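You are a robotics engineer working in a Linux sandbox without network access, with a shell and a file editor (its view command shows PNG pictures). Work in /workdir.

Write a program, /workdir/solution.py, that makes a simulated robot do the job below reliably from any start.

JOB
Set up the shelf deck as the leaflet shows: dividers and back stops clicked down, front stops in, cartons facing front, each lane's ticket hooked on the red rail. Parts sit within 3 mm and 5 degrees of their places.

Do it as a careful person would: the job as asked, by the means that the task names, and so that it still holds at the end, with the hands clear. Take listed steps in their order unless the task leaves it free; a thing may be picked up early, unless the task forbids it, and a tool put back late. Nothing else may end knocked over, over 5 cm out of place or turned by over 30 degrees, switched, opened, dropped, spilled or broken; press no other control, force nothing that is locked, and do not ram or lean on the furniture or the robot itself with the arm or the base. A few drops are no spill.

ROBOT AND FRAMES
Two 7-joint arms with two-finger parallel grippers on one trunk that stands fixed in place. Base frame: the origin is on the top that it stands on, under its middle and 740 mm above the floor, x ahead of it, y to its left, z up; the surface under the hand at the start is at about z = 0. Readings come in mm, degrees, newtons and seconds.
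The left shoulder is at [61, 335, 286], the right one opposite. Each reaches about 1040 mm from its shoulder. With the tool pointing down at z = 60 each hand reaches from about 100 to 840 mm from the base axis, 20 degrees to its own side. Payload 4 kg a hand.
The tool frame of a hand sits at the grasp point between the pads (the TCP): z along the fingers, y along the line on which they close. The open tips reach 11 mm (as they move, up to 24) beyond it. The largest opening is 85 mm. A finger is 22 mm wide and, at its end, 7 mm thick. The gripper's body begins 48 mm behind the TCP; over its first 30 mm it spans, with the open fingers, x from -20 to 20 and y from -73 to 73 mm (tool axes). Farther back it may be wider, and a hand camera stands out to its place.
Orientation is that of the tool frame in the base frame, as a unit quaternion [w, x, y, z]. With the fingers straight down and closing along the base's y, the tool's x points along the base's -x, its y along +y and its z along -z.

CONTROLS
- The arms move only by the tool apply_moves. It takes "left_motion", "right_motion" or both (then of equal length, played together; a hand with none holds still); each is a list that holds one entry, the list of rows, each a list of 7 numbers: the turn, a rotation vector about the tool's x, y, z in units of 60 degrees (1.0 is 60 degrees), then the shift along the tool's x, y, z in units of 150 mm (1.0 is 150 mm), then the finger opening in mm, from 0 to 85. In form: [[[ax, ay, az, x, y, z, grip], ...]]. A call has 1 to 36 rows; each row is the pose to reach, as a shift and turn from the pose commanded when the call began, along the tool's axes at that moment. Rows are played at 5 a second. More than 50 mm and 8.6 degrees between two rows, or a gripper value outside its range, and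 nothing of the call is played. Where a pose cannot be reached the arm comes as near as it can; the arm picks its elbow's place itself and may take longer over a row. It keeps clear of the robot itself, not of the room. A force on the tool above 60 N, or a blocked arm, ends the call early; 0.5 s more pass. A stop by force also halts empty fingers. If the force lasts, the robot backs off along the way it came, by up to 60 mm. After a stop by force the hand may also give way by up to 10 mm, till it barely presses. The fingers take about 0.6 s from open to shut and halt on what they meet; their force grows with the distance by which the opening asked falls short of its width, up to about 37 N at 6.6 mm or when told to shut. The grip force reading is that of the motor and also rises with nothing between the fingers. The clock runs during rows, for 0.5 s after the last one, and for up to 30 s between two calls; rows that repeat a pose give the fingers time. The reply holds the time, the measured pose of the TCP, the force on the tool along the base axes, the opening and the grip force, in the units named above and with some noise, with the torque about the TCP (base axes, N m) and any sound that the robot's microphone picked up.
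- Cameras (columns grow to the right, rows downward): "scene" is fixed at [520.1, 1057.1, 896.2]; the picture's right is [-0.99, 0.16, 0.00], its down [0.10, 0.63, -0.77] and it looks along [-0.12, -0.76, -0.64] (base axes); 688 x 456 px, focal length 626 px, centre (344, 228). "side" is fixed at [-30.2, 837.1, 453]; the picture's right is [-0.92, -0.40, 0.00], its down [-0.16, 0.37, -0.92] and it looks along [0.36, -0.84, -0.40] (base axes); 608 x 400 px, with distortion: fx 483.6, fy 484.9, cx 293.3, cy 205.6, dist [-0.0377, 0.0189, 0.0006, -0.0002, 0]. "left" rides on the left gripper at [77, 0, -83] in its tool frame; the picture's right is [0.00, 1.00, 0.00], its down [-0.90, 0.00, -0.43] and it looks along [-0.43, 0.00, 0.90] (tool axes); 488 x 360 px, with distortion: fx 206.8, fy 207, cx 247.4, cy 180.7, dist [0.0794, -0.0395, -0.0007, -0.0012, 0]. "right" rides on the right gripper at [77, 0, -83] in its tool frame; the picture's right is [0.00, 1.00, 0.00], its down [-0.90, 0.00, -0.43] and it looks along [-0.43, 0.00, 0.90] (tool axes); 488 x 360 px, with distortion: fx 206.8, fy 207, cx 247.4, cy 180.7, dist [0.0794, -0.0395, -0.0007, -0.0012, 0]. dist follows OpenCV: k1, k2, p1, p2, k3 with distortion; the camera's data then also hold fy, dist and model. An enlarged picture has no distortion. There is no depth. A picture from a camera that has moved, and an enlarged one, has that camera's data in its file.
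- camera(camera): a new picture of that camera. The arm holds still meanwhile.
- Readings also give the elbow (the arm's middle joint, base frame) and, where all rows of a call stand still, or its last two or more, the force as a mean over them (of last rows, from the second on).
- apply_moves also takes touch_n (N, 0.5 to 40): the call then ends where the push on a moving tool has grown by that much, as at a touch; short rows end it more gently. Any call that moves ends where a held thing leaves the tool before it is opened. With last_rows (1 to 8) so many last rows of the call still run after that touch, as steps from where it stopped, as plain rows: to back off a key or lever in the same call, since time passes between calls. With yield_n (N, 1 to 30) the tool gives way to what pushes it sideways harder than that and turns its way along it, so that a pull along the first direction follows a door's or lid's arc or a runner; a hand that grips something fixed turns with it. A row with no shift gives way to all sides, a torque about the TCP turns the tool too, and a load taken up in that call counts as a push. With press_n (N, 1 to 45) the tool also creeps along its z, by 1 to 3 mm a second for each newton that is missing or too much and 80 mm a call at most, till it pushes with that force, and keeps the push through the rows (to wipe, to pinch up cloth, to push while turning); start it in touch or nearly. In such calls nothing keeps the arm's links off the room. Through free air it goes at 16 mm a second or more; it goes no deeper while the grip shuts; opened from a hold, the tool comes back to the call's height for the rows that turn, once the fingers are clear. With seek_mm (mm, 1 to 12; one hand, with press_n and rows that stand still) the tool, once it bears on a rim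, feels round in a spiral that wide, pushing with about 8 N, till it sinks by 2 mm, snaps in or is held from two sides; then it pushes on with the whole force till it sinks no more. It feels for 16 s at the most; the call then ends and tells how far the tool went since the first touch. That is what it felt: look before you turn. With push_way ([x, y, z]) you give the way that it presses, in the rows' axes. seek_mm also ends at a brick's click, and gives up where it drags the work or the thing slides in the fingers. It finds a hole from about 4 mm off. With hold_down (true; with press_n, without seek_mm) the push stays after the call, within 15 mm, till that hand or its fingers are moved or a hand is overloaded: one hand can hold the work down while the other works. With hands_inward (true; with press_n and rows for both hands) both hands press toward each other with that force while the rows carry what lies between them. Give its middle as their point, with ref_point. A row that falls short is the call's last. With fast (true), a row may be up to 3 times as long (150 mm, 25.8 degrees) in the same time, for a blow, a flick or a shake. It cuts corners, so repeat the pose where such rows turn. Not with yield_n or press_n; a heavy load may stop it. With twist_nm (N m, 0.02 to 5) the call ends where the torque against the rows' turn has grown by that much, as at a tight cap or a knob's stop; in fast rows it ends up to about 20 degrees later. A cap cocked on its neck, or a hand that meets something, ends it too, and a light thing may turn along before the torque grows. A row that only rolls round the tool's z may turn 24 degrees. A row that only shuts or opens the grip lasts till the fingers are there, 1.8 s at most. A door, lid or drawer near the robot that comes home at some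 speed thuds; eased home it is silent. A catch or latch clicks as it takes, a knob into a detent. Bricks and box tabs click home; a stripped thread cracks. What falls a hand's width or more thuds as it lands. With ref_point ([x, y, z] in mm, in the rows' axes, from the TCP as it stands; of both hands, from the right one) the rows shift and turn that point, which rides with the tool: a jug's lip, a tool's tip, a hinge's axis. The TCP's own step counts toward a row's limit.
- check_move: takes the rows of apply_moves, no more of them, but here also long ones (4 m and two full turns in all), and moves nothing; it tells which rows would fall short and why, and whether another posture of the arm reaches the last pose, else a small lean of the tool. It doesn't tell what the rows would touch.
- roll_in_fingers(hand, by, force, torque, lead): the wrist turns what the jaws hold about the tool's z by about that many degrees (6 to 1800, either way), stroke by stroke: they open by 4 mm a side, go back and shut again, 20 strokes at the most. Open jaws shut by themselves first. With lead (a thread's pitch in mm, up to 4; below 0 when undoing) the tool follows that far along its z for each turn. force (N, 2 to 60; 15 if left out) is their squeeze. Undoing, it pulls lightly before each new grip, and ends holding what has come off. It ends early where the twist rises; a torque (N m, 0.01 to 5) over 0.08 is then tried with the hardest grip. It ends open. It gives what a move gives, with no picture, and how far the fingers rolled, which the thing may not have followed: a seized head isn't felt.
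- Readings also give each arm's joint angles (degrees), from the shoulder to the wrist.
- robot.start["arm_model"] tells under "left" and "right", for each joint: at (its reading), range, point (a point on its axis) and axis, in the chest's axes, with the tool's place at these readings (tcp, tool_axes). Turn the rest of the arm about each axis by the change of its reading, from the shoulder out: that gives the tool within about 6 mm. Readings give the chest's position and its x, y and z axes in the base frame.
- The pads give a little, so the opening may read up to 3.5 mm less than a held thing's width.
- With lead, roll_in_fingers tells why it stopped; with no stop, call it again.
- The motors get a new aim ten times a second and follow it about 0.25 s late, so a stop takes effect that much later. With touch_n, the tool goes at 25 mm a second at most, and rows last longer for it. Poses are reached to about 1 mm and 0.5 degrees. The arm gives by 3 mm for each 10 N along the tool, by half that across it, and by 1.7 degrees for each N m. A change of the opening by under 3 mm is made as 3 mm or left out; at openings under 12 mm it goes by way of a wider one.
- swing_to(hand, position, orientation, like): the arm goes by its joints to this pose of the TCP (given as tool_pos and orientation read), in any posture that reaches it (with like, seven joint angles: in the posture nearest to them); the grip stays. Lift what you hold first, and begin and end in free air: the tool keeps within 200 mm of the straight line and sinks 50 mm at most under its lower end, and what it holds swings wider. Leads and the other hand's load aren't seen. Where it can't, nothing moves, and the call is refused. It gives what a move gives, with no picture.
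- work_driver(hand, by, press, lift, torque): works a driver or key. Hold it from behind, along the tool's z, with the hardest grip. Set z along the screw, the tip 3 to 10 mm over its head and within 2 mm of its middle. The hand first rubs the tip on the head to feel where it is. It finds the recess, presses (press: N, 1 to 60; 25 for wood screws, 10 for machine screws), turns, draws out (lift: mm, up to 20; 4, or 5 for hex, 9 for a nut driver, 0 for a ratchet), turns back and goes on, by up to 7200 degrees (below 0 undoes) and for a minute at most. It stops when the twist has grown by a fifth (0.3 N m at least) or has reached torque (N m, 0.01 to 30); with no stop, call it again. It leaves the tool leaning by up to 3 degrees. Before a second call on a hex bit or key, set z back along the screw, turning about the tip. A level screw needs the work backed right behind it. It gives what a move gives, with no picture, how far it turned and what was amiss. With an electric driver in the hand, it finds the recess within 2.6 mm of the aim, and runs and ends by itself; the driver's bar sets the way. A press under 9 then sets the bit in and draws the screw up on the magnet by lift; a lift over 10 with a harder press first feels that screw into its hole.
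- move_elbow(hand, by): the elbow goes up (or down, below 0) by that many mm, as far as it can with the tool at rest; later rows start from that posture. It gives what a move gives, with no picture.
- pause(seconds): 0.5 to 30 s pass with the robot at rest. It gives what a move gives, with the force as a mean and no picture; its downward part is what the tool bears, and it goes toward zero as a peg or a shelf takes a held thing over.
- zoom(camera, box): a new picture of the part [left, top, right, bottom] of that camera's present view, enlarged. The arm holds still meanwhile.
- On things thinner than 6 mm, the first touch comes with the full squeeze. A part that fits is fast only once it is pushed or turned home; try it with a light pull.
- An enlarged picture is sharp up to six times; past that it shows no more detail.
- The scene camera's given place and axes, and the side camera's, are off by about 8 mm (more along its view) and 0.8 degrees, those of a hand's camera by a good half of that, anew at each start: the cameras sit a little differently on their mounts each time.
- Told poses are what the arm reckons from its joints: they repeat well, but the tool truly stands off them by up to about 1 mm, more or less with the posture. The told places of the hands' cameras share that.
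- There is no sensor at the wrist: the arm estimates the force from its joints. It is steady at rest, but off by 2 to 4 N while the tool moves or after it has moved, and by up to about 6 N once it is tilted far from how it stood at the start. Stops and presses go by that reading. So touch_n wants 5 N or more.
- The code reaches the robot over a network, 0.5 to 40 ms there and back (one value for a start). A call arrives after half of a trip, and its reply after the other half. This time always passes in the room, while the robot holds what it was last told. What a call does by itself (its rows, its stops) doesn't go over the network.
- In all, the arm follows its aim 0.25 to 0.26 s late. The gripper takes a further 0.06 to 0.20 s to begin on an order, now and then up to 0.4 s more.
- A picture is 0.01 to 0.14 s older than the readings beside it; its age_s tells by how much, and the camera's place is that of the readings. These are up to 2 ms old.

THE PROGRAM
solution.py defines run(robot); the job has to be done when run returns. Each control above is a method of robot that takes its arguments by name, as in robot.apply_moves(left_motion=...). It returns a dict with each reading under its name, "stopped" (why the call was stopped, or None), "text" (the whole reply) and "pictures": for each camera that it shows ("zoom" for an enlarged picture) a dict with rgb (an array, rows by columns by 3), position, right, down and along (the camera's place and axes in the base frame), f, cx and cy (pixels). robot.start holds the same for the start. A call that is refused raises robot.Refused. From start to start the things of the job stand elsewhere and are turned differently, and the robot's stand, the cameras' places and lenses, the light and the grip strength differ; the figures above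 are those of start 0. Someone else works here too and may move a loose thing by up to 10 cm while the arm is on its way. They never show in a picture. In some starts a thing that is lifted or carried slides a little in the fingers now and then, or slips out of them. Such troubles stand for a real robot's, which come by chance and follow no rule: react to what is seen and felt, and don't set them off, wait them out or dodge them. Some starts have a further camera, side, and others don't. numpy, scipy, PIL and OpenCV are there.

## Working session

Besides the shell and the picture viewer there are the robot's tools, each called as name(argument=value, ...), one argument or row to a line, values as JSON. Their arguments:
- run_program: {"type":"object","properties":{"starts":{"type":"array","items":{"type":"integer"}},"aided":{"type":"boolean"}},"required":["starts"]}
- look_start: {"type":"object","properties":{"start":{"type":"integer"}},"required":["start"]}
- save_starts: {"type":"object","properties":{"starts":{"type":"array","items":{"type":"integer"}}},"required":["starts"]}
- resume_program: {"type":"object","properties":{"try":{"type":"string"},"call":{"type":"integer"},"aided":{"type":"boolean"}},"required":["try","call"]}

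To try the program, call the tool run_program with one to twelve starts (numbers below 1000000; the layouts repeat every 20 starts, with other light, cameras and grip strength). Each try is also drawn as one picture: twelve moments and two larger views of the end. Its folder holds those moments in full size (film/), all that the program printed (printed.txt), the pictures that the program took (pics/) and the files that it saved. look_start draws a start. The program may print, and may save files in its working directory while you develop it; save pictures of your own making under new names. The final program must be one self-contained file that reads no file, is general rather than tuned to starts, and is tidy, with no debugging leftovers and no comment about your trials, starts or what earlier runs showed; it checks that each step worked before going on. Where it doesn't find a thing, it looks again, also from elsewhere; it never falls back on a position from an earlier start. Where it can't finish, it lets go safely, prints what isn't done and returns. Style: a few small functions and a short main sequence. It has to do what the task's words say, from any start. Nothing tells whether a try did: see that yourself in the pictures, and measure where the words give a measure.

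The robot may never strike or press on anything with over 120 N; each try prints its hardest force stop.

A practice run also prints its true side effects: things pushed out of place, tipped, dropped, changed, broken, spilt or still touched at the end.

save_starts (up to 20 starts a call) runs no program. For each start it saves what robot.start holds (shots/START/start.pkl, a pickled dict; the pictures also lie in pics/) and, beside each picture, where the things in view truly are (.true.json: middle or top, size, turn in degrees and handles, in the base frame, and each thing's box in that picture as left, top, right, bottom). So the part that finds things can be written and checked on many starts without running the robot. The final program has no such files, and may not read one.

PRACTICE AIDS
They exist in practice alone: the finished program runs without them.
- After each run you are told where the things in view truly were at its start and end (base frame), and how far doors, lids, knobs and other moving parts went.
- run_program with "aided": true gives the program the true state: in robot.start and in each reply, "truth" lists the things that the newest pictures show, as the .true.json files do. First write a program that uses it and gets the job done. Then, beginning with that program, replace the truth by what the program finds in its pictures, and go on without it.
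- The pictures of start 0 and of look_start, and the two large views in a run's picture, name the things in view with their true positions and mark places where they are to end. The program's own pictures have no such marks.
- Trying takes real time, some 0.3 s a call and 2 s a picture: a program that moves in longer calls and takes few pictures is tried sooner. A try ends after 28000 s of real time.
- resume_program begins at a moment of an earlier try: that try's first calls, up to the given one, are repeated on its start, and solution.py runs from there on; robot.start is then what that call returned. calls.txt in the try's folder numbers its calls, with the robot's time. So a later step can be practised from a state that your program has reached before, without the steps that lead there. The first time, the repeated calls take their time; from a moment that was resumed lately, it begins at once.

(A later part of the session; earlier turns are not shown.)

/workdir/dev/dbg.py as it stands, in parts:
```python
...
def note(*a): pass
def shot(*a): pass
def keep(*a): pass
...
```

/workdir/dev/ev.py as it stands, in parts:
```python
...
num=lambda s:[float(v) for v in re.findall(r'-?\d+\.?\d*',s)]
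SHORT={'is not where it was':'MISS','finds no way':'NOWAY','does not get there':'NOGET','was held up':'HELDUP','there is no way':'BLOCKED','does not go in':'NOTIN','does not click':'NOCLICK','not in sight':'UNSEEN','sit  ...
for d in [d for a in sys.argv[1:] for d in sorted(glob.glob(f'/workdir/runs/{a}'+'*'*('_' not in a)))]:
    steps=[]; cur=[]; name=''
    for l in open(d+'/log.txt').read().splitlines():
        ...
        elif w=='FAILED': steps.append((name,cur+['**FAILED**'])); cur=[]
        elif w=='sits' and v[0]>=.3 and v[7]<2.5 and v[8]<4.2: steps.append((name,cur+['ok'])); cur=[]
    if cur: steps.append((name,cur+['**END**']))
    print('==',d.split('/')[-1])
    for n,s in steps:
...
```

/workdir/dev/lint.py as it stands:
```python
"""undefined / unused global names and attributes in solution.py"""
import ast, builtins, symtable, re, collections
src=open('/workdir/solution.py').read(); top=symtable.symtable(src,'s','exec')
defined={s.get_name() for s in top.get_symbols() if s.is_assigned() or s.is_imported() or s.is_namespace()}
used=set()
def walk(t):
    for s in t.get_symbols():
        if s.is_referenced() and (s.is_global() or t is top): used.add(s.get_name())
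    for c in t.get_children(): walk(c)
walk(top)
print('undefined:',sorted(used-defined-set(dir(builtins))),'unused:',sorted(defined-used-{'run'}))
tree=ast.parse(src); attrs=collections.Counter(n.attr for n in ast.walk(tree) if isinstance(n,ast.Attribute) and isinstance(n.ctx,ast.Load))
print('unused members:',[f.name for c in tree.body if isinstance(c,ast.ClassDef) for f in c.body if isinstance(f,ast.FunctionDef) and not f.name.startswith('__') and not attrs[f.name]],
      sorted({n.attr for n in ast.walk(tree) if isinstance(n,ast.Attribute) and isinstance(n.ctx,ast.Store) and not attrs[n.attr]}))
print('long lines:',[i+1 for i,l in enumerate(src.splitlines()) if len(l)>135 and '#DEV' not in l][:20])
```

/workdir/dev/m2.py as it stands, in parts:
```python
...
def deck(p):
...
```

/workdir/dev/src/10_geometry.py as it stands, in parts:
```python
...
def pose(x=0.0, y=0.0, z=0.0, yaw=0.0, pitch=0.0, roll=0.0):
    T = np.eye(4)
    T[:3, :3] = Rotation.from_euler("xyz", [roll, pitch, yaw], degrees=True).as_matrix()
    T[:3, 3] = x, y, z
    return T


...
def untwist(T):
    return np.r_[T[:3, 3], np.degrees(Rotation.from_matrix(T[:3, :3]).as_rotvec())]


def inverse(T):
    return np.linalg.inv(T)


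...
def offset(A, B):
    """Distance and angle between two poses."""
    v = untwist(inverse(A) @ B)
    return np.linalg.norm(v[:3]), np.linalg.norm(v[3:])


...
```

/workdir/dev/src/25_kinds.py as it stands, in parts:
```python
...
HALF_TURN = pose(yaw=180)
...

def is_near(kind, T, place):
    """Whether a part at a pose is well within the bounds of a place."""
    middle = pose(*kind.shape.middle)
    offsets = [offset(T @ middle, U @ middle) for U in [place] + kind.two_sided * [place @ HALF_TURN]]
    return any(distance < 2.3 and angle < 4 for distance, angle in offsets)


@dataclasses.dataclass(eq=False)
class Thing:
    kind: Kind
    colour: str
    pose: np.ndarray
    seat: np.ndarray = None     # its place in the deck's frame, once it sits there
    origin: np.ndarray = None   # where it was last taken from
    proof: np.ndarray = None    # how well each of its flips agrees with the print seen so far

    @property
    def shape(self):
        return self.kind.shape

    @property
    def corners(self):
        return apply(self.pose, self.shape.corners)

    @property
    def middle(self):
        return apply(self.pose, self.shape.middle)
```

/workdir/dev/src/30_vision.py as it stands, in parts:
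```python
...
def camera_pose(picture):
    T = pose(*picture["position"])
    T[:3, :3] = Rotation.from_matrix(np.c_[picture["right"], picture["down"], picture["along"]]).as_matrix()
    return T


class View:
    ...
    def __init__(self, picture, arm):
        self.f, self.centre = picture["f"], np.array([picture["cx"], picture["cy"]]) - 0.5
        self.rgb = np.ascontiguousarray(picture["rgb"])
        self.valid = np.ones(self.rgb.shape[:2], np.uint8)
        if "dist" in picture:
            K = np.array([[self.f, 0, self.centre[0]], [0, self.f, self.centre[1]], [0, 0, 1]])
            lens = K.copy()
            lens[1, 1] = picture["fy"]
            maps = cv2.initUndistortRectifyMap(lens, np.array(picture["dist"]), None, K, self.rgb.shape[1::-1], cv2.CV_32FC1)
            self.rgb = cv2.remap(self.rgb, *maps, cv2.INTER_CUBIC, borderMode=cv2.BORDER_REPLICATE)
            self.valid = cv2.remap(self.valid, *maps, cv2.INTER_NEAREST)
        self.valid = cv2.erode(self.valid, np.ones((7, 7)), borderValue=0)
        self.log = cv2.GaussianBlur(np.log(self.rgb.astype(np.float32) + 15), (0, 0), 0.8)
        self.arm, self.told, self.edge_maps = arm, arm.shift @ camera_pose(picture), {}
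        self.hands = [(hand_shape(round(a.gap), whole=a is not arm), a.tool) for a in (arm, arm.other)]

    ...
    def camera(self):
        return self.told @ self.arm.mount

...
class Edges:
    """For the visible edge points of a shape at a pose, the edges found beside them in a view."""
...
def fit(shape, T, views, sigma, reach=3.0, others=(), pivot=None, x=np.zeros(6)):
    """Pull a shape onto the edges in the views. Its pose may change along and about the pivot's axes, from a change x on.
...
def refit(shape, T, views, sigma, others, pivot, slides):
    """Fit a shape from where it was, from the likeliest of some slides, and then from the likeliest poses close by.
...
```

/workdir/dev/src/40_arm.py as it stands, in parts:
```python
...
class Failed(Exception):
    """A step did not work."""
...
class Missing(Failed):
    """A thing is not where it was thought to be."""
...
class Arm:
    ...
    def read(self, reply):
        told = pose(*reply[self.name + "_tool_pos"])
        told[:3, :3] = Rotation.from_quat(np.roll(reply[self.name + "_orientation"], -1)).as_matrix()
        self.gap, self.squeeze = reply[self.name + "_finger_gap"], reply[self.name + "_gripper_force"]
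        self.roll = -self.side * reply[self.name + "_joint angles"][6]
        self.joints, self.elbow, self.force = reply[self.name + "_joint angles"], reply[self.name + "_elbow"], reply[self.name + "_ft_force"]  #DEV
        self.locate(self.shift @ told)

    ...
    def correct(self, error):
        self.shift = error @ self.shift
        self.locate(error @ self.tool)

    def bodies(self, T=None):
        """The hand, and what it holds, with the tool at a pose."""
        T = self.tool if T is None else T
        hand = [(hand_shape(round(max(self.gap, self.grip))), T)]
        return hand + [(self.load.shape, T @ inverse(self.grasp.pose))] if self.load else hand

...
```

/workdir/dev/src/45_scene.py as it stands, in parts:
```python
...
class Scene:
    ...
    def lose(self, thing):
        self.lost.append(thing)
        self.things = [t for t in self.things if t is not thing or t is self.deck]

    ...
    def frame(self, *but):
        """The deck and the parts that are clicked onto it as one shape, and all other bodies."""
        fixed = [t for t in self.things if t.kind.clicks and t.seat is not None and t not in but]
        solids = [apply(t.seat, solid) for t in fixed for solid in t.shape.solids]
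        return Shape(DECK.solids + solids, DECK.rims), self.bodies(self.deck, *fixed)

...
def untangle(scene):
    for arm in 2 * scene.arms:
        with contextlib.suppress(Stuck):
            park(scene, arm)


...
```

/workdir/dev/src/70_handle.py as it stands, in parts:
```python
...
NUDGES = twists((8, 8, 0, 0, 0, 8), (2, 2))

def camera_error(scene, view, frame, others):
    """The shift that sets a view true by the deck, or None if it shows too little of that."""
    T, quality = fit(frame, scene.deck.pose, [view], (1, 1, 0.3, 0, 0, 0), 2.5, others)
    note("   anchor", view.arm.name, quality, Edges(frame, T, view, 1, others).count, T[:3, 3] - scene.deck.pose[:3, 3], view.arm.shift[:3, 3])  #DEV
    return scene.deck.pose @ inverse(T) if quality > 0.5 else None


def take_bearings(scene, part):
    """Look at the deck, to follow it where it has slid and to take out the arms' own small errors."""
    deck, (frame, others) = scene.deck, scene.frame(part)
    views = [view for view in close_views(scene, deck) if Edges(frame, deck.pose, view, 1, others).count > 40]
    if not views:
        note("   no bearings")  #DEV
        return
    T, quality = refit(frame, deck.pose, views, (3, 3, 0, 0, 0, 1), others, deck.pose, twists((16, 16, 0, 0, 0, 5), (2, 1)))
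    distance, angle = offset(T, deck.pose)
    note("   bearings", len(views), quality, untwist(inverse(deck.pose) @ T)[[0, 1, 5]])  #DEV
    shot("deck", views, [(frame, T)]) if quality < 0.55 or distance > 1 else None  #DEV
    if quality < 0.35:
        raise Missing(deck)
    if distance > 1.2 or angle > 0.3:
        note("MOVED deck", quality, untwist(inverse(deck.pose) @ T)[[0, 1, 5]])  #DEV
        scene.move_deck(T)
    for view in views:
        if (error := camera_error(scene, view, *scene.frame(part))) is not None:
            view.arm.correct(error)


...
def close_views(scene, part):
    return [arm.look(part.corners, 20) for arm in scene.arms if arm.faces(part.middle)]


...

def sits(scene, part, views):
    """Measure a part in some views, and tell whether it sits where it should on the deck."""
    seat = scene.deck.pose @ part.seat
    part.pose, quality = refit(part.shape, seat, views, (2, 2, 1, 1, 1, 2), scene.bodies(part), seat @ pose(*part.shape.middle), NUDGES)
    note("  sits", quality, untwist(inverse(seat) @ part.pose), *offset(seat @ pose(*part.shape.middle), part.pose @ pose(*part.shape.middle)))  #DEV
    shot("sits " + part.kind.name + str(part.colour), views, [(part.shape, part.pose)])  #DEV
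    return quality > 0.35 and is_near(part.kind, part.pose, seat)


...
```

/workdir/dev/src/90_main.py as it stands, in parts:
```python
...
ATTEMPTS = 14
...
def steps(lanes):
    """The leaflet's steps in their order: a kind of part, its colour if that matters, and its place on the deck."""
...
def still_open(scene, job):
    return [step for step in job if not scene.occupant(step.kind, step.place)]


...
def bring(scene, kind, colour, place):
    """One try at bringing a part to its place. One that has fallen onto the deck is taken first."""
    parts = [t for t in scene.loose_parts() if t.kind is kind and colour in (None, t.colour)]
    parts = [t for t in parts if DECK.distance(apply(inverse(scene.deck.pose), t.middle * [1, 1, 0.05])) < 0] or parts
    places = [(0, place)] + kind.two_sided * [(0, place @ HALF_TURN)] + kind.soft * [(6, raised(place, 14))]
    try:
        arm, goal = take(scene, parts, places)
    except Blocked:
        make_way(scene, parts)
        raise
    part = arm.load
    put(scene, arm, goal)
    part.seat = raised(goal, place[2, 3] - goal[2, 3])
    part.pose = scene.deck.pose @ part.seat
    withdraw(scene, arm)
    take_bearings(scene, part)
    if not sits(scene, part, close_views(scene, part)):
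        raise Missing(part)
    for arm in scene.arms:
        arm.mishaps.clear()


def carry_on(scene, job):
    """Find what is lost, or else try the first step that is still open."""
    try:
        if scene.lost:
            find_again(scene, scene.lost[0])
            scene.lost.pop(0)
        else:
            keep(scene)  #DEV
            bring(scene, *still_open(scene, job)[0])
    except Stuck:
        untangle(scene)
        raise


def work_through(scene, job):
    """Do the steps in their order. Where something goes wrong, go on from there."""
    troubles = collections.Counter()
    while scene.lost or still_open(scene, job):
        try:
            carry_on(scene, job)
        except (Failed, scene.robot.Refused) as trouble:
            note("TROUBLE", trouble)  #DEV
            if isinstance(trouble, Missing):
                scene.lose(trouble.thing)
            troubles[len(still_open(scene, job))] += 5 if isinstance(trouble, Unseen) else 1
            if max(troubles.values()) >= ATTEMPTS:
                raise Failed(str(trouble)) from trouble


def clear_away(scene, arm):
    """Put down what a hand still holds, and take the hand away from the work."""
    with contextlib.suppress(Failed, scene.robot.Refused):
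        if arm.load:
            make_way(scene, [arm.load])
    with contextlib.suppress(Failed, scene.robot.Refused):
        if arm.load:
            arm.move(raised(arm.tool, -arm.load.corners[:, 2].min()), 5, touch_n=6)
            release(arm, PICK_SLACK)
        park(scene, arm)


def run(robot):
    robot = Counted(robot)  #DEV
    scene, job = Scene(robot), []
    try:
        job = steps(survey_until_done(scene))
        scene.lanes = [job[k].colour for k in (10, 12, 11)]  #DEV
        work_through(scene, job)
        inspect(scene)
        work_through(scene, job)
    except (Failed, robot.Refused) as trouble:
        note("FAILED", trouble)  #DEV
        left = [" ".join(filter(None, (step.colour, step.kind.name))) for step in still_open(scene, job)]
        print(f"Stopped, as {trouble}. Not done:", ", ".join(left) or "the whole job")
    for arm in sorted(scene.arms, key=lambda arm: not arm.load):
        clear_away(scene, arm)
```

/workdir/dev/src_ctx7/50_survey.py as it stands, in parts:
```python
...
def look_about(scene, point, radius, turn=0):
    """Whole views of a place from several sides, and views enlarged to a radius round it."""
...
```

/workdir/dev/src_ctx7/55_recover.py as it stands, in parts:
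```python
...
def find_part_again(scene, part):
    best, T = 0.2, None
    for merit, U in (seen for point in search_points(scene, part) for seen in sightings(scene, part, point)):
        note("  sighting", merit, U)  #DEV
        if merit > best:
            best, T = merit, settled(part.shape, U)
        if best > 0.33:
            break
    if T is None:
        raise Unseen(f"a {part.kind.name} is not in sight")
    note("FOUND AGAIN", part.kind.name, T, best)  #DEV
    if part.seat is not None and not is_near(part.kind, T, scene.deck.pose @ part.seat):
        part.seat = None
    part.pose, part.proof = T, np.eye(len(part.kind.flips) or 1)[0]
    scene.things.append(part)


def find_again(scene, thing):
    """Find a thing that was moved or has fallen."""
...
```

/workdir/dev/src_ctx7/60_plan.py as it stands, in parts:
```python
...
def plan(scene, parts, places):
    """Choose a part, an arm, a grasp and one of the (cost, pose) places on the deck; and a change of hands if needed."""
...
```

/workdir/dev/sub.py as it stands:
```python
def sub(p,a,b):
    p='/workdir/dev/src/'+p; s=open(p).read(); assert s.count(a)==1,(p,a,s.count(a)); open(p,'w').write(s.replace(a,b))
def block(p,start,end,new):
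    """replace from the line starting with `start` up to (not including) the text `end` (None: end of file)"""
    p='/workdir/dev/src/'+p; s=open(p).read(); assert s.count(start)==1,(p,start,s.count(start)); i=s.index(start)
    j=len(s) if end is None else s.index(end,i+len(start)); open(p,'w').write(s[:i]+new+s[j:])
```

```bash
cd /workdir && python3 - <<'EOF'
import sys; sys.path.insert(0,'dev')
from sub import *
block('25_kinds.py','def is_near(','@dataclasses.dataclass(eq=False)\nclass Thing','''def misfit(kind, T, place):
    """How far a part at a pose is off a place, as a share of what the job allows."""
    middle = pose(*kind.shape.middle)
    offsets = [offset(T @ middle, U @ middle) for U in [place] + kind.two_sided * [place @ HALF_TURN]]
    return min(max(distance / 3, angle / 5) for distance, angle in offsets)


''')
sub('25_kinds.py','''print seen so far
''','''print seen so far
    retouches: int = 0          # how often it was taken up again to be set more exactly
''')
sub('55_recover.py','not is_near(part.kind, T, scene.deck.pose @ part.seat)','misfit(part.kind, T, scene.deck.pose @ part.seat) > 0.85')
s=open('dev/src/70_handle.py').read()
s=s[:s.index('def sits(')]+'''def can_retouch(scene, part):
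    with contextlib.suppress(Blocked):
        return part.kind.play and part.retouches < 2 and plan(scene, [part], [(0, part.seat)])
    return False


def check_seat(scene, part, views):
    """Measure a part that should sit on the deck. One that has slid off its place, or nearly so, counts as loose again."""
    seat, middle = scene.deck.pose @ part.seat, pose(*part.shape.middle)
    part.pose, quality = refit(part.shape, seat, views, (2, 2, 1, 1, 1, 2), scene.bodies(part), seat @ middle, NUDGES)
    error = misfit(part.kind, part.pose, seat)
    note("  sits", quality, untwist(inverse(seat @ middle) @ part.pose @ middle), *offset(seat @ middle, part.pose @ middle))  #DEV
    shot("sits " + part.kind.name + str(part.colour) + str(int(part.seat[0, 3])), views, [(part.shape, part.pose)])  #DEV
    if quality < 0.35 or error > 0.85 and (quality < 0.6 or not part.kind.play):
        raise Missing(part)
    if error > 1 or error > 0.72 and can_retouch(scene, part):
        part.seat, part.retouches = None, part.retouches + 1
        raise Failed(f"a {part.kind.name} is off its place")


def inspect(scene):
    """Look at the finished deck from several sides, and check the parts that can slide."""
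    views = look_about(scene, scene.deck.pose[:3, 3] + [-50, 0, 80], 130)[1]
    errors = [camera_error(scene, view, *scene.frame()) for view in views]
    views = [view for view, error in zip(views, errors) if error is not None]
    if len(views) < 2:
        raise Missing(scene.deck)
    for view, error in zip(views, [error for error in errors if error is not None]):
        view.told = error @ view.told
    for part in [thing for thing in scene.things if thing.kind.play]:
        note("  inspect", part.kind.name, part.colour)  #DEV
        check_seat(scene, part, views)
'''
open('dev/src/70_handle.py','w').write(s)
block('70_handle.py','def camera_error(','def take_bearings(','''def set_true(scene, view, frame, others):
    """Take the small error of its arm out of a view, by the deck. Tells whether the view shows enough of that."""
    T, quality = fit(frame, scene.deck.pose, [view], (1, 1, 0.3, 0, 0, 0), 2.5, others)
    note("   anchor", view.arm.name, quality, Edges(frame, T, view, 1, others).count, T[:3, 3] - scene.deck.pose[:3, 3], view.arm.shift[:3, 3])  #DEV
    if quality > 0.5:
        error = scene.deck.pose @ inverse(T)
        view.told = error @ view.told
        view.arm.correct(error @ view.shift @ inverse(view.arm.shift))
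    return quality > 0.5


''')
sub('70_handle.py','''        error = scene.deck.pose @ inverse(T)
        view.told = error @ view.told
        view.arm.correct(error @ view.shift @ inverse(view.arm.shift))
''','''        view.shift = scene.deck.pose @ inverse(T) @ view.shift
        view.arm.correct(view.shift @ inverse(view.arm.shift))
''')
sub('70_handle.py','''        if (error := camera_error(scene, view, *scene.frame(part))) is not None:
            view.arm.correct(error)
''','''        set_true(scene, view, *scene.frame(part))
''')
sub('70_handle.py','''    errors = [camera_error(scene, view, *scene.frame()) for view in views]
    views = [view for view, error in zip(views, errors) if error is not None]
    if len(views) < 2:
        raise Missing(scene.deck)
    for view, error in zip(views, [error for error in errors if error is not None]):
        view.told = error @ view.told
''','''    views = [view for view in views if set_true(scene, view, *scene.frame())]
    if len(views) < 2:
        raise Missing(scene.deck)
''')
sub('30_vision.py','''        self.arm, self.told, self.edge_maps = arm, arm.shift @ camera_pose(picture), {}
''','''        self.arm, self.shift, self.told, self.edge_maps = arm, arm.shift, camera_pose(picture), {}
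''')
sub('30_vision.py','return self.told @ self.arm.mount','return self.shift @ self.told @ self.arm.mount')
sub('90_main.py','''    if not sits(scene, part, close_views(scene, part)):
        raise Missing(part)
''','''    check_seat(scene, part, close_views(scene, part))
''')
block('90_main.py','def carry_on(','def clear_away(','''def carry_on(scene, job):
    """Find what is lost, or try the first step that is still open, or else check the work. Tells whether all is done."""
    try:
        if scene.lost:
            find_again(scene, scene.lost[0])
            scene.lost.pop(0)
        elif still_open(scene, job):
            keep(scene)  #DEV
            bring(scene, *still_open(scene, job)[0])
        else:
            keep(scene)  #DEV
            inspect(scene)
            return True
    except Stuck:
        untangle(scene)
        raise
    return False


def work_through(scene, job):
    """Do the steps in their order. Where something goes wrong, go on from there."""
    troubles, done = collections.Counter(), False
    while not done:
        try:
            done = carry_on(scene, job)
        except (Failed, scene.robot.Refused) as trouble:
            note("TROUBLE", trouble)  #DEV
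            if isinstance(trouble, Missing):
                scene.lose(trouble.thing)
            troubles[len(still_open(scene, job))] += 5 if isinstance(trouble, Unseen) else 1
            if max(troubles.values()) >= ATTEMPTS:
                raise Failed(str(trouble)) from trouble


''')
sub('90_main.py','''        work_through(scene, job)
        inspect(scene)
        work_through(scene, job)
''','''        work_through(scene, job)
''')
sub('90_main.py','''", ".join(left) or "the whole job")''','''", ".join(left) or ("the last check" if job else "the whole job"))''')
s=open('dev/ev.py').read()
s=s.replace("""        elif w=='sits' and v[0]>=.3 and v[7]<2.5 and v[8]<4.2: steps.append((name,cur+['ok'])); cur=[]
""","""        elif w=='inspect': name='inspect'
        elif w=='sits' and name=='inspect': insp.append('%.1f'%v[7]+'?'*(v[0]<.6))
        elif w=='sits' and v[0]>=.35 and v[7]<2.16 and v[8]<3.6: steps.append((name,cur+['ok'])); cur=[]
        elif w=='sits': cur.append('sits(%.2f %.1f %.1f)'%(v[0],v[7],v[8]))
""").replace("steps=[]; cur=[]; name=''","steps=[]; cur=[]; name=''; insp=[]").replace("print('==',d.split('/')[-1])","print('==',d.split('/')[-1],'inspect',*insp)").replace("'sit right':'NOTSIT'","'off its place':'OFF'")
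open('dev/ev.py','w').write(s)
EOF
grep -n "told\|is_near\|sits(" dev/src/*.py | cut -c1-150; python3 dev/lint.py | head -2; sh dev/build.sh
```

```text
dev/src/30_vision.py:26:        self.arm, self.shift, self.told, self.edge_maps = arm, arm.shift, camera_pose(picture), {}
dev/src/30_vision.py:31:        return self.shift @ self.told @ self.arm.mount
dev/src/40_arm.py:53:        told = pose(*reply[self.name + "_tool_pos"])
dev/src/40_arm.py:54:        told[:3, :3] = Rotation.from_quat(np.roll(reply[self.name + "_orientation"], -1)).as_matrix()
dev/src/40_arm.py:58:        self.locate(self.shift @ told)
dev/src/50_survey.py:36:        return [e.errors(deck @ twist(x[6:]), e.view.told @ twist(x[:6])) for e in edges]
undefined: [] unused: []
unused members: [] ['lanes']
2008 lines
```

```bash
cd /workdir; ls; wc -l dev/src/*; python3 dev/lint.py | tail -30
```

```text
dev
pics
runs
shots
solution.py
start0
view
  175 dev/src/10_geometry.py
   61 dev/src/20_shapes.py
  105 dev/src/25_kinds.py
  210 dev/src/30_vision.py
  148 dev/src/35_search.py
  198 dev/src/40_arm.py
  138 dev/src/45_scene.py
  215 dev/src/50_survey.py
  121 dev/src/55_recover.py
  150 dev/src/60_plan.py
  270 dev/src/70_handle.py
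  127 dev/src/90_main.py
 1918 total
undefined: [] unused: []
unused members: [] ['lanes']
long lines: [568, 609, 881, 1957, 1959, 1998, 1999, 2005, 2006]
```

```bash
cd /workdir; cat dev/src/45_scene* dev/src/70_handle* dev/src/90_main*
```

```text
# ---------------------------------------------------------------- getting about

class Scene:
    """The two arms and what is known of the things round them."""

    def __init__(self, robot):
        self.robot, self.things, self.lost, self.deck = robot, [], [], None
        self.left, self.right = self.arms = Arm(robot, "left"), Arm(robot, "right")
        self.left.other, self.right.other = self.right, self.left
        self.posts = [(COLUMN, pose(*arm.shoulder[:2])) for arm in self.arms] + [(TRUNK, np.eye(4))]

    def add(self, kind, T, colour=None):
        self.things.append(Thing(kind, colour, T, origin=T))
        return self.things[-1]

    def lose(self, thing):
        self.lost.append(thing)
        self.things = [t for t in self.things if t is not thing or t is self.deck]

    def occupant(self, kind, place):
        return next((t for t in self.things if t.kind is kind and t.seat is not None and offset(t.seat, place)[0] < 1), None)

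    def loose_parts(self):
        return [thing for thing in self.things if thing.kind.grasps and thing.seat is None]

    def nearest_first(self, point):
        return sorted(self.arms, key=lambda arm: -arm.side * point[1])

    def move_deck(self, T):
        shift = T @ inverse(self.deck.pose)
        for thing in self.things:
            if thing is self.deck or thing.seat is not None:
                thing.pose = shift @ thing.pose

    def bodies(self, *but):
        return [(thing.shape, thing.pose) for thing in self.things if thing not in but]

    def frame(self, *but):
        """The deck and the parts that are clicked onto it as one shape, and all other bodies."""
        fixed = [t for t in self.things if t.kind.clicks and t.seat is not None and t not in but]
        solids = [apply(t.seat, solid) for t in fixed for solid in t.shape.solids]
        return Shape(DECK.solids + solids, DECK.rims), self.bodies(self.deck, *fixed)

    def overhead(self, bodies, T, margin=20.0):
        """A tool pose raised so far that the bodies which go with it pass over all the parts."""
        held = [arm.load for arm in self.arms]
        tops = [t.corners[:, 2].max() for t in self.things if t.kind is not LEAFLETS and t not in held]
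        lowest = min(apply(U, shape.corners)[:, 2].min() for shape, U in bodies)
        return raised(T, max(0.0, max(tops + [100.0]) + margin - lowest))

    def room(self, arm, T, limit):
        """How far, up to a limit, a hand and its load stay from the leaflet, the robot's posts and the other hand."""
        tall = [(t.shape, t.pose) for t in self.things if t.kind is LEAFLETS] + self.posts + arm.other.bodies()
        return min(gap_between(shape, U, tall, limit) for shape, U in arm.bodies(T))


def hands_clear(poses, other_tool, margin):
    """Whether an open hand that goes through some poses keeps its distance from the other hand."""
    return all(gap_between(hand_shape(85), T, [(hand_shape(85), other_tool)], margin) >= margin for T in poses)


def routes(scene, arm, target):
    """Ways up, across and down to a pose: the plain one first, then higher ones and ones that bow outward."""
    level = max(scene.overhead(arm.bodies(pose(z=-T[2, 3]) @ T), np.eye(4))[2, 3]
                for T in [arm.tool] + arm.line(arm.tool, target, 100))
    limit = min(scene.room(arm, arm.tool, 30), scene.room(arm, target, 30)) - 5
    for extra, bow in ((0, 0), (60, 0), (30, 100), (130, 0), (30, -100)):
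        A, B = (raised(T, max(0, level + extra - T[2, 3])) for T in (arm.tool, target))
        across = arm.line(A, B)
        if bow:
            via = pose(x=bow) @ across[len(across) // 2]
            across = arm.line(A, via) + arm.line(via, B)
        up = arm.line(arm.tool, A, 30) + [A] if A[2, 3] > arm.tool[2, 3] + 1 else []
        down = [B] + arm.line(B, target, 30) if B[2, 3] > target[2, 3] + 1 else []
        if limit > 0 and all(scene.room(arm, T, limit) >= limit for T in up + across + down):
            yield up + across + down


def go(scene, arm, target):
    """Take the first route that the arm can follow, and tell whether there was one."""
    apart = arm.side * (apply(target, [0, 0, -200]) - apply(arm.other.tool, [0, 0, -200]))[1]
    if apart < 60 or not hands_clear([target], arm.other.tool, 30):
        return False
    for route in itertools.islice(routes(scene, arm, target), 3):
        if arm.can_follow(route):
            arm.play(route)
            note("  go", arm.name, target[:3, 3], len(route), offset(arm.tool, target), arm.wrist(arm.tool), arm.joints, arm.elbow[2])  #DEV
            return True
    return False


def withdraw(scene, arm):
    """Lift an empty hand clear of the parts, and only then open it wide."""
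    arm.move(scene.overhead(arm.bodies(), arm.tool), 25)
    arm.fingers(85)


def unwind(scene, arm):
    if offset(arm.tool, arm.rest)[0] > 10:
        go(scene, arm, arm.rest)
    arm.swing_to_rest()
    note("  unwound", arm.name, arm.joints)  #DEV


def park(scene, arm):
    if offset(arm.tool, arm.aside)[0] > 10:
        unwind(scene, arm)
        go(scene, arm, arm.aside)


def untangle(scene):
    for arm in 2 * scene.arms:
        with contextlib.suppress(Stuck):
            park(scene, arm)


def get_to(scene, arm, target):
    """Go to a pose. Where that fails, get the other arm out of the way, and then this one into its plain posture."""
    for remedy, hindrance in ((park, arm.other), (unwind, arm)):
        if go(scene, arm, target):
            return True
        remedy(scene, hindrance)
    return go(scene, arm, target)


def travel(scene, arm, target):
    if not get_to(scene, arm, target):
        arm.mishaps.append(target)
        raise Failed(f"the {arm.name} arm finds no way")


def make_room(scene, arm, poses, margin=30):
    """See to it that an arm can go through some poses, and park the other if that is in the way."""
    if not (hands_clear(poses, arm.other.tool, margin) and arm.can_follow(poses)):
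        park(scene, arm.other)
        if not arm.can_follow(poses):
            arm.mishaps.append(poses[-1])
            raise Failed(f"the {arm.name} arm does not get there")
# ---------------------------------------------------------------- handling the parts

NUDGES = twists((8, 8, 0, 0, 0, 8), (2, 2))


def set_true(scene, view, frame, others):
    """Take the small error of its arm out of a view, by the deck. Tells whether the view shows enough of that."""
    T, quality = fit(frame, scene.deck.pose, [view], (1, 1, 0.3, 0, 0, 0), 2.5, others)
    note("   anchor", view.arm.name, quality, Edges(frame, T, view, 1, others).count, T[:3, 3] - scene.deck.pose[:3, 3], view.arm.shift[:3, 3])  #DEV
    if quality > 0.5:
        view.shift = scene.deck.pose @ inverse(T) @ view.shift
        view.arm.correct(view.shift @ inverse(view.arm.shift))
    return quality > 0.5


def take_bearings(scene, part):
    """Look at the deck, to follow it where it has slid and to take out the arms' own small errors."""
    deck, (frame, others) = scene.deck, scene.frame(part)
    views = [view for view in close_views(scene, deck) if Edges(frame, deck.pose, view, 1, others).count > 40]
    if not views:
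        note("   no bearings")  #DEV
        return
    T, quality = refit(frame, deck.pose, views, (3, 3, 0, 0, 0, 1), others, deck.pose, twists((16, 16, 0, 0, 0, 5), (2, 1)))
    distance, angle = offset(T, deck.pose)
    note("   bearings", len(views), quality, untwist(inverse(deck.pose) @ T)[[0, 1, 5]])  #DEV
    shot("deck", views, [(frame, T)]) if quality < 0.55 or distance > 1 else None  #DEV
    if quality < 0.35:
        raise Missing(deck)
    if distance > 1.2 or angle > 0.3:
        note("MOVED deck", quality, untwist(inverse(deck.pose) @ T)[[0, 1, 5]])  #DEV
        scene.move_deck(T)
    for view in views:
        set_true(scene, view, *scene.frame(part))


def watch(scene, arm, part, keep_clear):
    """Bring a free hand's camera to where it sees much of a part, clear of the poses that the other hand will take."""
    points, hindrances = apply(part.pose, part.shape.sharp), scene.bodies(part) + arm.other.bodies()

    def sight(T):
        camera = T @ arm.eye
        seen = ~np.any([s.hides(apply(inverse(U), points), apply(inverse(U), camera[:3, 3])) for s, U in hindrances], axis=0)
        q = apply(inverse(camera), points[seen])
        uv = q[:, :2] / np.maximum(q[:, 2:], 1)
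        uv = uv[(np.abs(uv) < 0.5).all(1)]
        if len(uv) < 3 or not hands_clear(keep_clear, T, 40):
            return 0
        return cv2.contourArea(cv2.convexHull(uv.astype(np.float32))) * len(uv) / len(points)

    spots = [arm.viewpoint(part.middle, -arm.side * azimuth, 62, distance)
             for azimuth in (80, 100, 120, 140) for distance in (340, 390)]
    options = [(sight(T) / (1 + 0.2 * arm.strain(T)), T) for T in spots if arm.strain(T) < 4]
    present = sight(arm.tool)
    for merit, T in sorted(options, key=lambda option: -option[0])[:4]:
        if present >= 0.55 * merit or gap_between(hand_shape(85), T, scene.bodies(), 25) >= 25 and go(scene, arm, T):
            break


def close_views(scene, part):
    return [arm.look(part.corners, 20) for arm in scene.arms if arm.faces(part.middle)]


def measure_hold(scene, arm):
    """Find how a part really sits between the fingers."""
    part, views = arm.load, close_views(scene, arm.load)
    pivot = arm.tool @ pose(z=tip_reach(arm.grasp.width) - 10)
    slides = twists((12, 0, 12, 0, 30, 0), (2, 3)) + [0, 0, 6, 0, 0, 0]
    sigma = 3, 0.5, 3, 0.4, 5, 2.5 if arm.grasp.width > 20 else 0.3
    T, quality = refit(part.shape, part.pose, views, sigma, scene.bodies(part), pivot, slides)
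    note("  hold", len(views), quality, untwist(inverse(pivot) @ T @ inverse(part.pose) @ pivot))  #DEV
    shot("hold " + part.kind.name, views, [(part.shape, T)])  #DEV
    if quality > 0.3:
        part.pose = T
    if part.kind.prints:
        face_front(scene, part, views)
    arm.grasp = Grasp(inverse(part.pose) @ arm.tool, arm.grasp.width)


def grip(arm, part, grasp):
    """Close on a part, gently if it is soft, and tell whether it is held. The pads bring it into line with themselves."""
    arm.fingers(grasp.width - 2.5 if part.kind.soft else 0)
    if not arm.holds():
        arm.play([arm.tool] * 2)
    note("  grip", arm.gap, arm.squeeze, arm.force)  #DEV
    if not arm.holds() or abs(arm.gap - grasp.width) > 3.5:
        arm.fingers(min(85, max(arm.gap, grasp.width) + PICK_SLACK))
        return False
    error = untwist(inverse(part.pose @ grasp.pose) @ arm.tool) * [1, 0, 1, 0, 1, 0]
    arm.load, arm.grasp = part, Grasp(grasp.pose @ twist(error), grasp.width)
    return True


def release(arm, slack):
    opening, arm.load = arm.grasp.opening(slack), None
    arm.fingers(opening)


def reach_for(arm, tool):
    """Feel the way down to a pose at a part, and tell whether nothing was in the way."""
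    arm.play([raised(backed(tool), (arm.tool - backed(tool))[2, 3])] * 2)
    arm.play(arm.line(arm.tool, backed(tool), 10) + arm.line(backed(tool), tool, 5), touch_n=12)
    note("  at", untwist(inverse(tool) @ arm.tool), arm.force)  #DEV
    return offset(arm.tool, tool)[0] < 3


def pick(scene, arm, part, grasp, onward=None):
    """Look at a part once more from above and take it, if the arm can then get on to a further pose."""
    arm.grip = 85
    tool = part.pose @ grasp.pose
    travel(scene, arm, scene.overhead([(hand_shape(grasp.opening(PICK_SLACK)), backed(tool))], backed(tool)))
    way = [raised(arm.tool, 30)] + arm.line(arm.tool, backed(tool)) + [tool]
    make_room(scene, arm, way)
    if onward is not None and not arm.risk(onward):
        A, B = (raised(T, 200 - min(tool[2, 3], onward[2, 3])) for T in (tool, onward))
        make_room(scene, arm, way + [A] + arm.line(A, B) + [onward], 0)
    view = arm.look(part.corners, 25)
    T, quality = refit(part.shape, part.pose, [view], (3, 3, 0.3, 0.2, 0.2, 3), scene.bodies(part), pose(*part.middle), NUDGES)
    note("  seen", quality, T[:3, 3] - part.pose[:3, 3], offset(T, part.pose)[1])  #DEV
    shot("pick " + part.kind.name, [view], [(part.shape, T)])  #DEV
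    if quality > 0.35:
        part.pose = part.origin = T
        arm.grip = grasp.opening(PICK_SLACK)
        if reach_for(arm, T @ grasp.pose) and grip(arm, part, grasp):
            return arm.play(arm.line(arm.tool, raised(arm.tool, 24), 8))
        arm.move(backed(arm.tool), 10)
        withdraw(scene, arm)
    arm.mishaps.append(tool)
    raise Missing(part)


def hand_over(scene, giver, grasp):
    """Pass the part in one hand to the other, which takes it by another grasp."""
    taker, part, back = giver.other, giver.load, pose(z=-70)
    cost, T = meeting(scene, giver, giver.grasp, grasp)
    if cost == np.inf:
        raise Failed(f"the hands cannot meet to pass the {part.kind.name}")
    park(scene, taker)
    travel(scene, giver, T @ giver.grasp.pose)
    taker.grip = 85
    if go(scene, taker, part.pose @ grasp.pose @ back):
        measure_hold(scene, giver)
        taker.grip, tool = grasp.opening(2 * PICK_SLACK), part.pose @ grasp.pose
        taker.play(taker.line(taker.tool, tool @ back) + [tool @ back])
        taker.move(tool, 5, touch_n=12)
        note("  taker at", untwist(inverse(tool) @ taker.tool))  #DEV
        if offset(taker.tool, tool)[0] < 3 and grip(taker, part, grasp):
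            release(giver, 2 * PICK_SLACK)
    idle = taker if giver.load else giver
    idle.move(idle.tool @ back, 20)
    idle.grip = 85
    park(scene, idle)
    if giver.load:
        taker.mishaps.append(T @ grasp.pose)
        raise Failed(f"the hands cannot meet to pass the {part.kind.name}")


def height_over(arm, goal):
    return arm.load.pose[2, 3] - goal[2, 3]


def push_home(arm, goal):
    """Feel for the hole if the held part has landed on its rim, click the part down, and tell whether it is home."""
    kind = arm.load.kind
    note("  touch", height_over(arm, goal), (arm.load.pose[:3, 3] - goal[:3, 3])[:2], arm.force)  #DEV
    clicked = False
    if height_over(arm, goal) > 3.5 and not kind.soft:
        clicked = arm.press(12, seek_mm=3)
        note("  SOUGHT", height_over(arm, goal), (arm.load.pose[:3, 3] - goal[:3, 3])[:2], arm.force)  #DEV
        arm.press(2)
    if height_over(arm, goal) > 3.5:
        return False
    if kind.clicks:
        for force in (22, 34, 45):
            clicked = clicked or arm.press(force)
        note("  pressed", clicked, height_over(arm, goal), arm.force)  #DEV
        arm.press(2)
    return clicked or not kind.clicks


def take_up_play(scene, arm, goal):
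    """Ease a part off its seat and centre it. The fingers spring wide as they let go, so they must be over its neighbours."""
    part, wide = arm.load, hand_shape(arm.grasp.opening(22))
    neighbours = [(t.shape, t.pose) for t in scene.things if t.kind.play and t is not part]
    lift = next((by for by in range(1, 7) if gap_between(wide, raised(goal, by) @ arm.grasp.pose, neighbours, 1) >= 1), 7)
    lift = max(lift, height_over(arm, goal) + 1)
    for _ in range(3):
        x, y, z = (inverse(goal) @ part.pose)[:3, 3] * [*part.kind.play, 1]
        note("  centre", lift, x, y, z)  #DEV
        if np.hypot(x, y) > 0.5 or z < lift - 1.5:
            arm.move(goal @ pose(-x, -y, lift - z) @ inverse(goal) @ arm.tool, 4)


def put(scene, arm, place):
    """Line the held part up over its place on the deck, seat it and let go."""
    part, kind = arm.load, arm.load.kind

    def way():
        return [scene.deck.pose @ pose(x, 0, z) @ place @ arm.grasp.pose for x, z in (kind.hover, kind.gate, (0, -1.5))]

    travel(scene, arm, way()[0])
    watch(scene, arm.other, part, way() + [raised(arm.tool, 80)])
    take_bearings(scene, part)
    measure_hold(scene, arm)
    hover, gate, home = way()
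    if offset(arm.tool, hover)[1] > 40 or crowding(scene, part, arm.grasp, scene.deck.pose @ place, PUT_SLACK) == np.inf:
        raise Failed(f"the {kind.name} sits awkwardly in the hand")
    make_room(scene, arm, [raised(hover, 80), hover, gate, home])
    arm.play(arm.line(arm.tool, hover) + arm.line(hover, gate, 5) + arm.line(gate, home, 4), touch_n=7)
    if not push_home(arm, scene.deck.pose @ place):
        arm.mishaps.append(home)
        raise Failed(f"the {kind.name} does not go in")
    if kind.play:
        take_up_play(scene, arm, scene.deck.pose @ place)
    release(arm, PUT_SLACK)


def set_down(scene, arm, place):
    """Stand the held part on the bare top."""
    part, goal = arm.load, scene.deck.pose @ place
    travel(scene, arm, raised(goal, 40) @ arm.grasp.pose)
    watch(scene, arm.other, part, [raised(arm.tool, by) for by in (-40, 0, 80)])
    measure_hold(scene, arm)
    arm.move(raised(goal, 15) @ arm.grasp.pose, 15)
    arm.move(raised(goal, -1.5) @ arm.grasp.pose, 4, touch_n=6)
    release(arm, PICK_SLACK)
    withdraw(scene, arm)
    scene.lose(part)


def drag(scene, arm, part, start, shift):
    """Slide a low part along the top with the shut finger tips pressed on it."""
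    arm.grip = 0
    travel(scene, arm, raised(start, 30))
    make_room(scene, arm, [start, shift @ start])
    arm.move(raised(start, -8), 4, touch_n=6)
    arm.move(shift @ arm.tool, 4, press_n=7, push_way=(-arm.tool[2, :3]).tolist())
    withdraw(scene, arm)
    part.pose = shift @ part.pose
    scene.lose(part)


def can_retouch(scene, part):
    with contextlib.suppress(Blocked):
        return part.kind.play and part.retouches < 2 and plan(scene, [part], [(0, part.seat)])
    return False


def check_seat(scene, part, views):
    """Measure a part that should sit on the deck. One that has slid off its place, or nearly so, counts as loose again."""
    seat, middle = scene.deck.pose @ part.seat, pose(*part.shape.middle)
    part.pose, quality = refit(part.shape, seat, views, (2, 2, 1, 1, 1, 2), scene.bodies(part), seat @ middle, NUDGES)
    error = misfit(part.kind, part.pose, seat)
    note("  sits", quality, untwist(inverse(seat @ middle) @ part.pose @ middle), *offset(seat @ middle, part.pose @ middle))  #DEV
    shot("sits " + part.kind.name + str(part.colour) + str(int(part.seat[0, 3])), views, [(part.shape, part.pose)])  #DEV
    if quality < 0.35 or error > 0.85 and (quality < 0.6 or not part.kind.play):
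        raise Missing(part)
    if error > 1 or error > 0.72 and can_retouch(scene, part):
        part.seat, part.retouches = None, part.retouches + 1
        raise Failed(f"a {part.kind.name} is off its place")


def inspect(scene):
    """Look at the finished deck from several sides, and check the parts that can slide."""
    views = look_about(scene, scene.deck.pose[:3, 3] + [-50, 0, 80], 130)[1]
    views = [view for view in views if set_true(scene, view, *scene.frame())]
    if len(views) < 2:
        raise Missing(scene.deck)
    for part in [thing for thing in scene.things if thing.kind.play]:
        note("  inspect", part.kind.name, part.colour)  #DEV
        check_seat(scene, part, views)
# ---------------------------------------------------------------- the job

ATTEMPTS = 14
Step = collections.namedtuple("Step", "kind colour place")


def steps(lanes):
    """The leaflet's steps in their order: a kind of part, its colour if that matters, and its place on the deck."""
    outer_first = [(lanes[k], LANES[k]) for k in (0, 2, 1)]
    return ([Step(DIVIDERS, None, pose(0, y, DECK_TOP)) for y in DIVIDER_LINES]
            + [Step(BACK_STOPS, None, pose(32, y, DECK_TOP)) for y in LANES]
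            + [Step(FRONT_STOPS, None, pose(-62.1, y, DECK_TOP - 12)) for y in LANES]
            + [Step(CARTONS, colour, pose(x, y, DECK_TOP)) for x in (-6.7, -42.2) for colour, y in outer_first]
            + [Step(TICKETS, colour, pose(-84.5, y, DECK_TOP - 10)) for colour, y in outer_first])


def still_open(scene, job):
    return [step for step in job if not scene.occupant(step.kind, step.place)]


def take(scene, parts, places):
    """Get one of some parts into a hand that can bring it to one of some places. Returns that arm and place."""
    part, arm, grasp, final_grasp, goal = plan(scene, parts, places)
    if not arm.load:
        pick(scene, arm, part, grasp, scene.deck.pose @ goal @ grasp.pose if final_grasp is grasp else None)
    if final_grasp is grasp:
        return arm, goal
    hand_over(scene, arm, final_grasp)
    return arm.other, goal


def make_way(scene, parts):
    """Put aside what is in a hand, else a loose part that stands close to some parts; else shift one of these."""
    bodies = [(part.shape, part.pose) for part in parts]
    gaps = {t: gap_between(t.shape, t.pose, bodies, 60) for t in scene.loose_parts() if t.kind not in RACKS and t not in parts}
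    held = [arm.load for arm in scene.arms if arm.load]
    for part in held or sorted((t for t in gaps if gaps[t] < 60), key=gaps.get) + parts:
        with contextlib.suppress(Blocked):
            note("ASIDE", part.kind.name, part.pose)  #DEV
            return set_down(scene, *take(scene, [part], free_places(scene, part)))
    for part in [part for part in parts if not held and not part.kind.soft]:
        with contextlib.suppress(Blocked):
            return drag(scene, *plan_drag(scene, part))
    for arm in scene.arms:
        arm.mishaps.clear()


def bring(scene, kind, colour, place):
    """One try at bringing a part to its place. One that has fallen onto the deck is taken first."""
    parts = [t for t in scene.loose_parts() if t.kind is kind and colour in (None, t.colour)]
    parts = [t for t in parts if DECK.distance(apply(inverse(scene.deck.pose), t.middle * [1, 1, 0.05])) < 0] or parts
    places = [(0, place)] + kind.two_sided * [(0, place @ HALF_TURN)] + kind.soft * [(6, raised(place, 14))]
    try:
        arm, goal = take(scene, parts, places)
    except Blocked:
        make_way(scene, parts)
        raise
    part = arm.load
    put(scene, arm, goal)
    part.seat = raised(goal, place[2, 3] - goal[2, 3])
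    part.pose = scene.deck.pose @ part.seat
    withdraw(scene, arm)
    take_bearings(scene, part)
    check_seat(scene, part, close_views(scene, part))
    for arm in scene.arms:
        arm.mishaps.clear()


def carry_on(scene, job):
    """Find what is lost, or try the first step that is still open, or else check the work. Tells whether all is done."""
    try:
        if scene.lost:
            find_again(scene, scene.lost[0])
            scene.lost.pop(0)
        elif still_open(scene, job):
            keep(scene)  #DEV
            bring(scene, *still_open(scene, job)[0])
        else:
            keep(scene)  #DEV
            inspect(scene)
            return True
    except Stuck:
        untangle(scene)
        raise
    return False


def work_through(scene, job):
    """Do the steps in their order. Where something goes wrong, go on from there."""
    troubles, done = collections.Counter(), False
    while not done:
        try:
            done = carry_on(scene, job)
        except (Failed, scene.robot.Refused) as trouble:
            note("TROUBLE", trouble)  #DEV
            if isinstance(trouble, Missing):
                scene.lose(trouble.thing)
            troubles[len(still_open(scene, job))] += 5 if isinstance(trouble, Unseen) else 1
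            if max(troubles.values()) >= ATTEMPTS:
                raise Failed(str(trouble)) from trouble


def clear_away(scene, arm):
    """Put down what a hand still holds, and take the hand away from the work."""
    with contextlib.suppress(Failed, scene.robot.Refused):
        if arm.load:
            make_way(scene, [arm.load])
    with contextlib.suppress(Failed, scene.robot.Refused):
        if arm.load:
            arm.move(raised(arm.tool, -arm.load.corners[:, 2].min()), 5, touch_n=6)
            release(arm, PICK_SLACK)
        park(scene, arm)


def run(robot):
    robot = Counted(robot)  #DEV
    scene, job = Scene(robot), []
    try:
        job = steps(survey_until_done(scene))
        scene.lanes = [job[k].colour for k in (10, 12, 11)]  #DEV
        work_through(scene, job)
    except (Failed, robot.Refused) as trouble:
        note("FAILED", trouble)  #DEV
        left = [" ".join(filter(None, (step.colour, step.kind.name))) for step in still_open(scene, job)]
        print(f"Stopped, as {trouble}. Not done:", ", ".join(left) or ("the last check" if job else "the whole job"))
    for arm in sorted(scene.arms, key=lambda arm: not arm.load):
        clear_away(scene, arm)
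```

```bash
cd /workdir; sh dev/build.sh; cp -r dev/src dev/src_ctx8; python3 -c "import ast;ast.parse(open('solution.py').read())"; cat dev/build.sh
```

```text
2008 lines
#!/bin/sh
# build.sh [final] [extra.py ...]: concatenates the program's parts into solution.py; "final" drops the lines marked #DEV
cd /workdir
python3 - "$@" <<'PY'
import glob, sys
args = sys.argv[1:]
final = args[:1] == ["final"]
files = sorted(glob.glob("dev/src/*.py")) + ([] if final else ["dev/notes.py"]) + args[final:]
text = "\n\n\n".join(open(f).read().strip("\n") for f in files) + "\n"
if final:
    text = "".join(line for line in text.splitlines(True) if "#DEV" not in line)
compile(text, "solution.py", "exec")
open("solution.py", "w").write(text)
print(len(text.splitlines()), "lines")
PY
```

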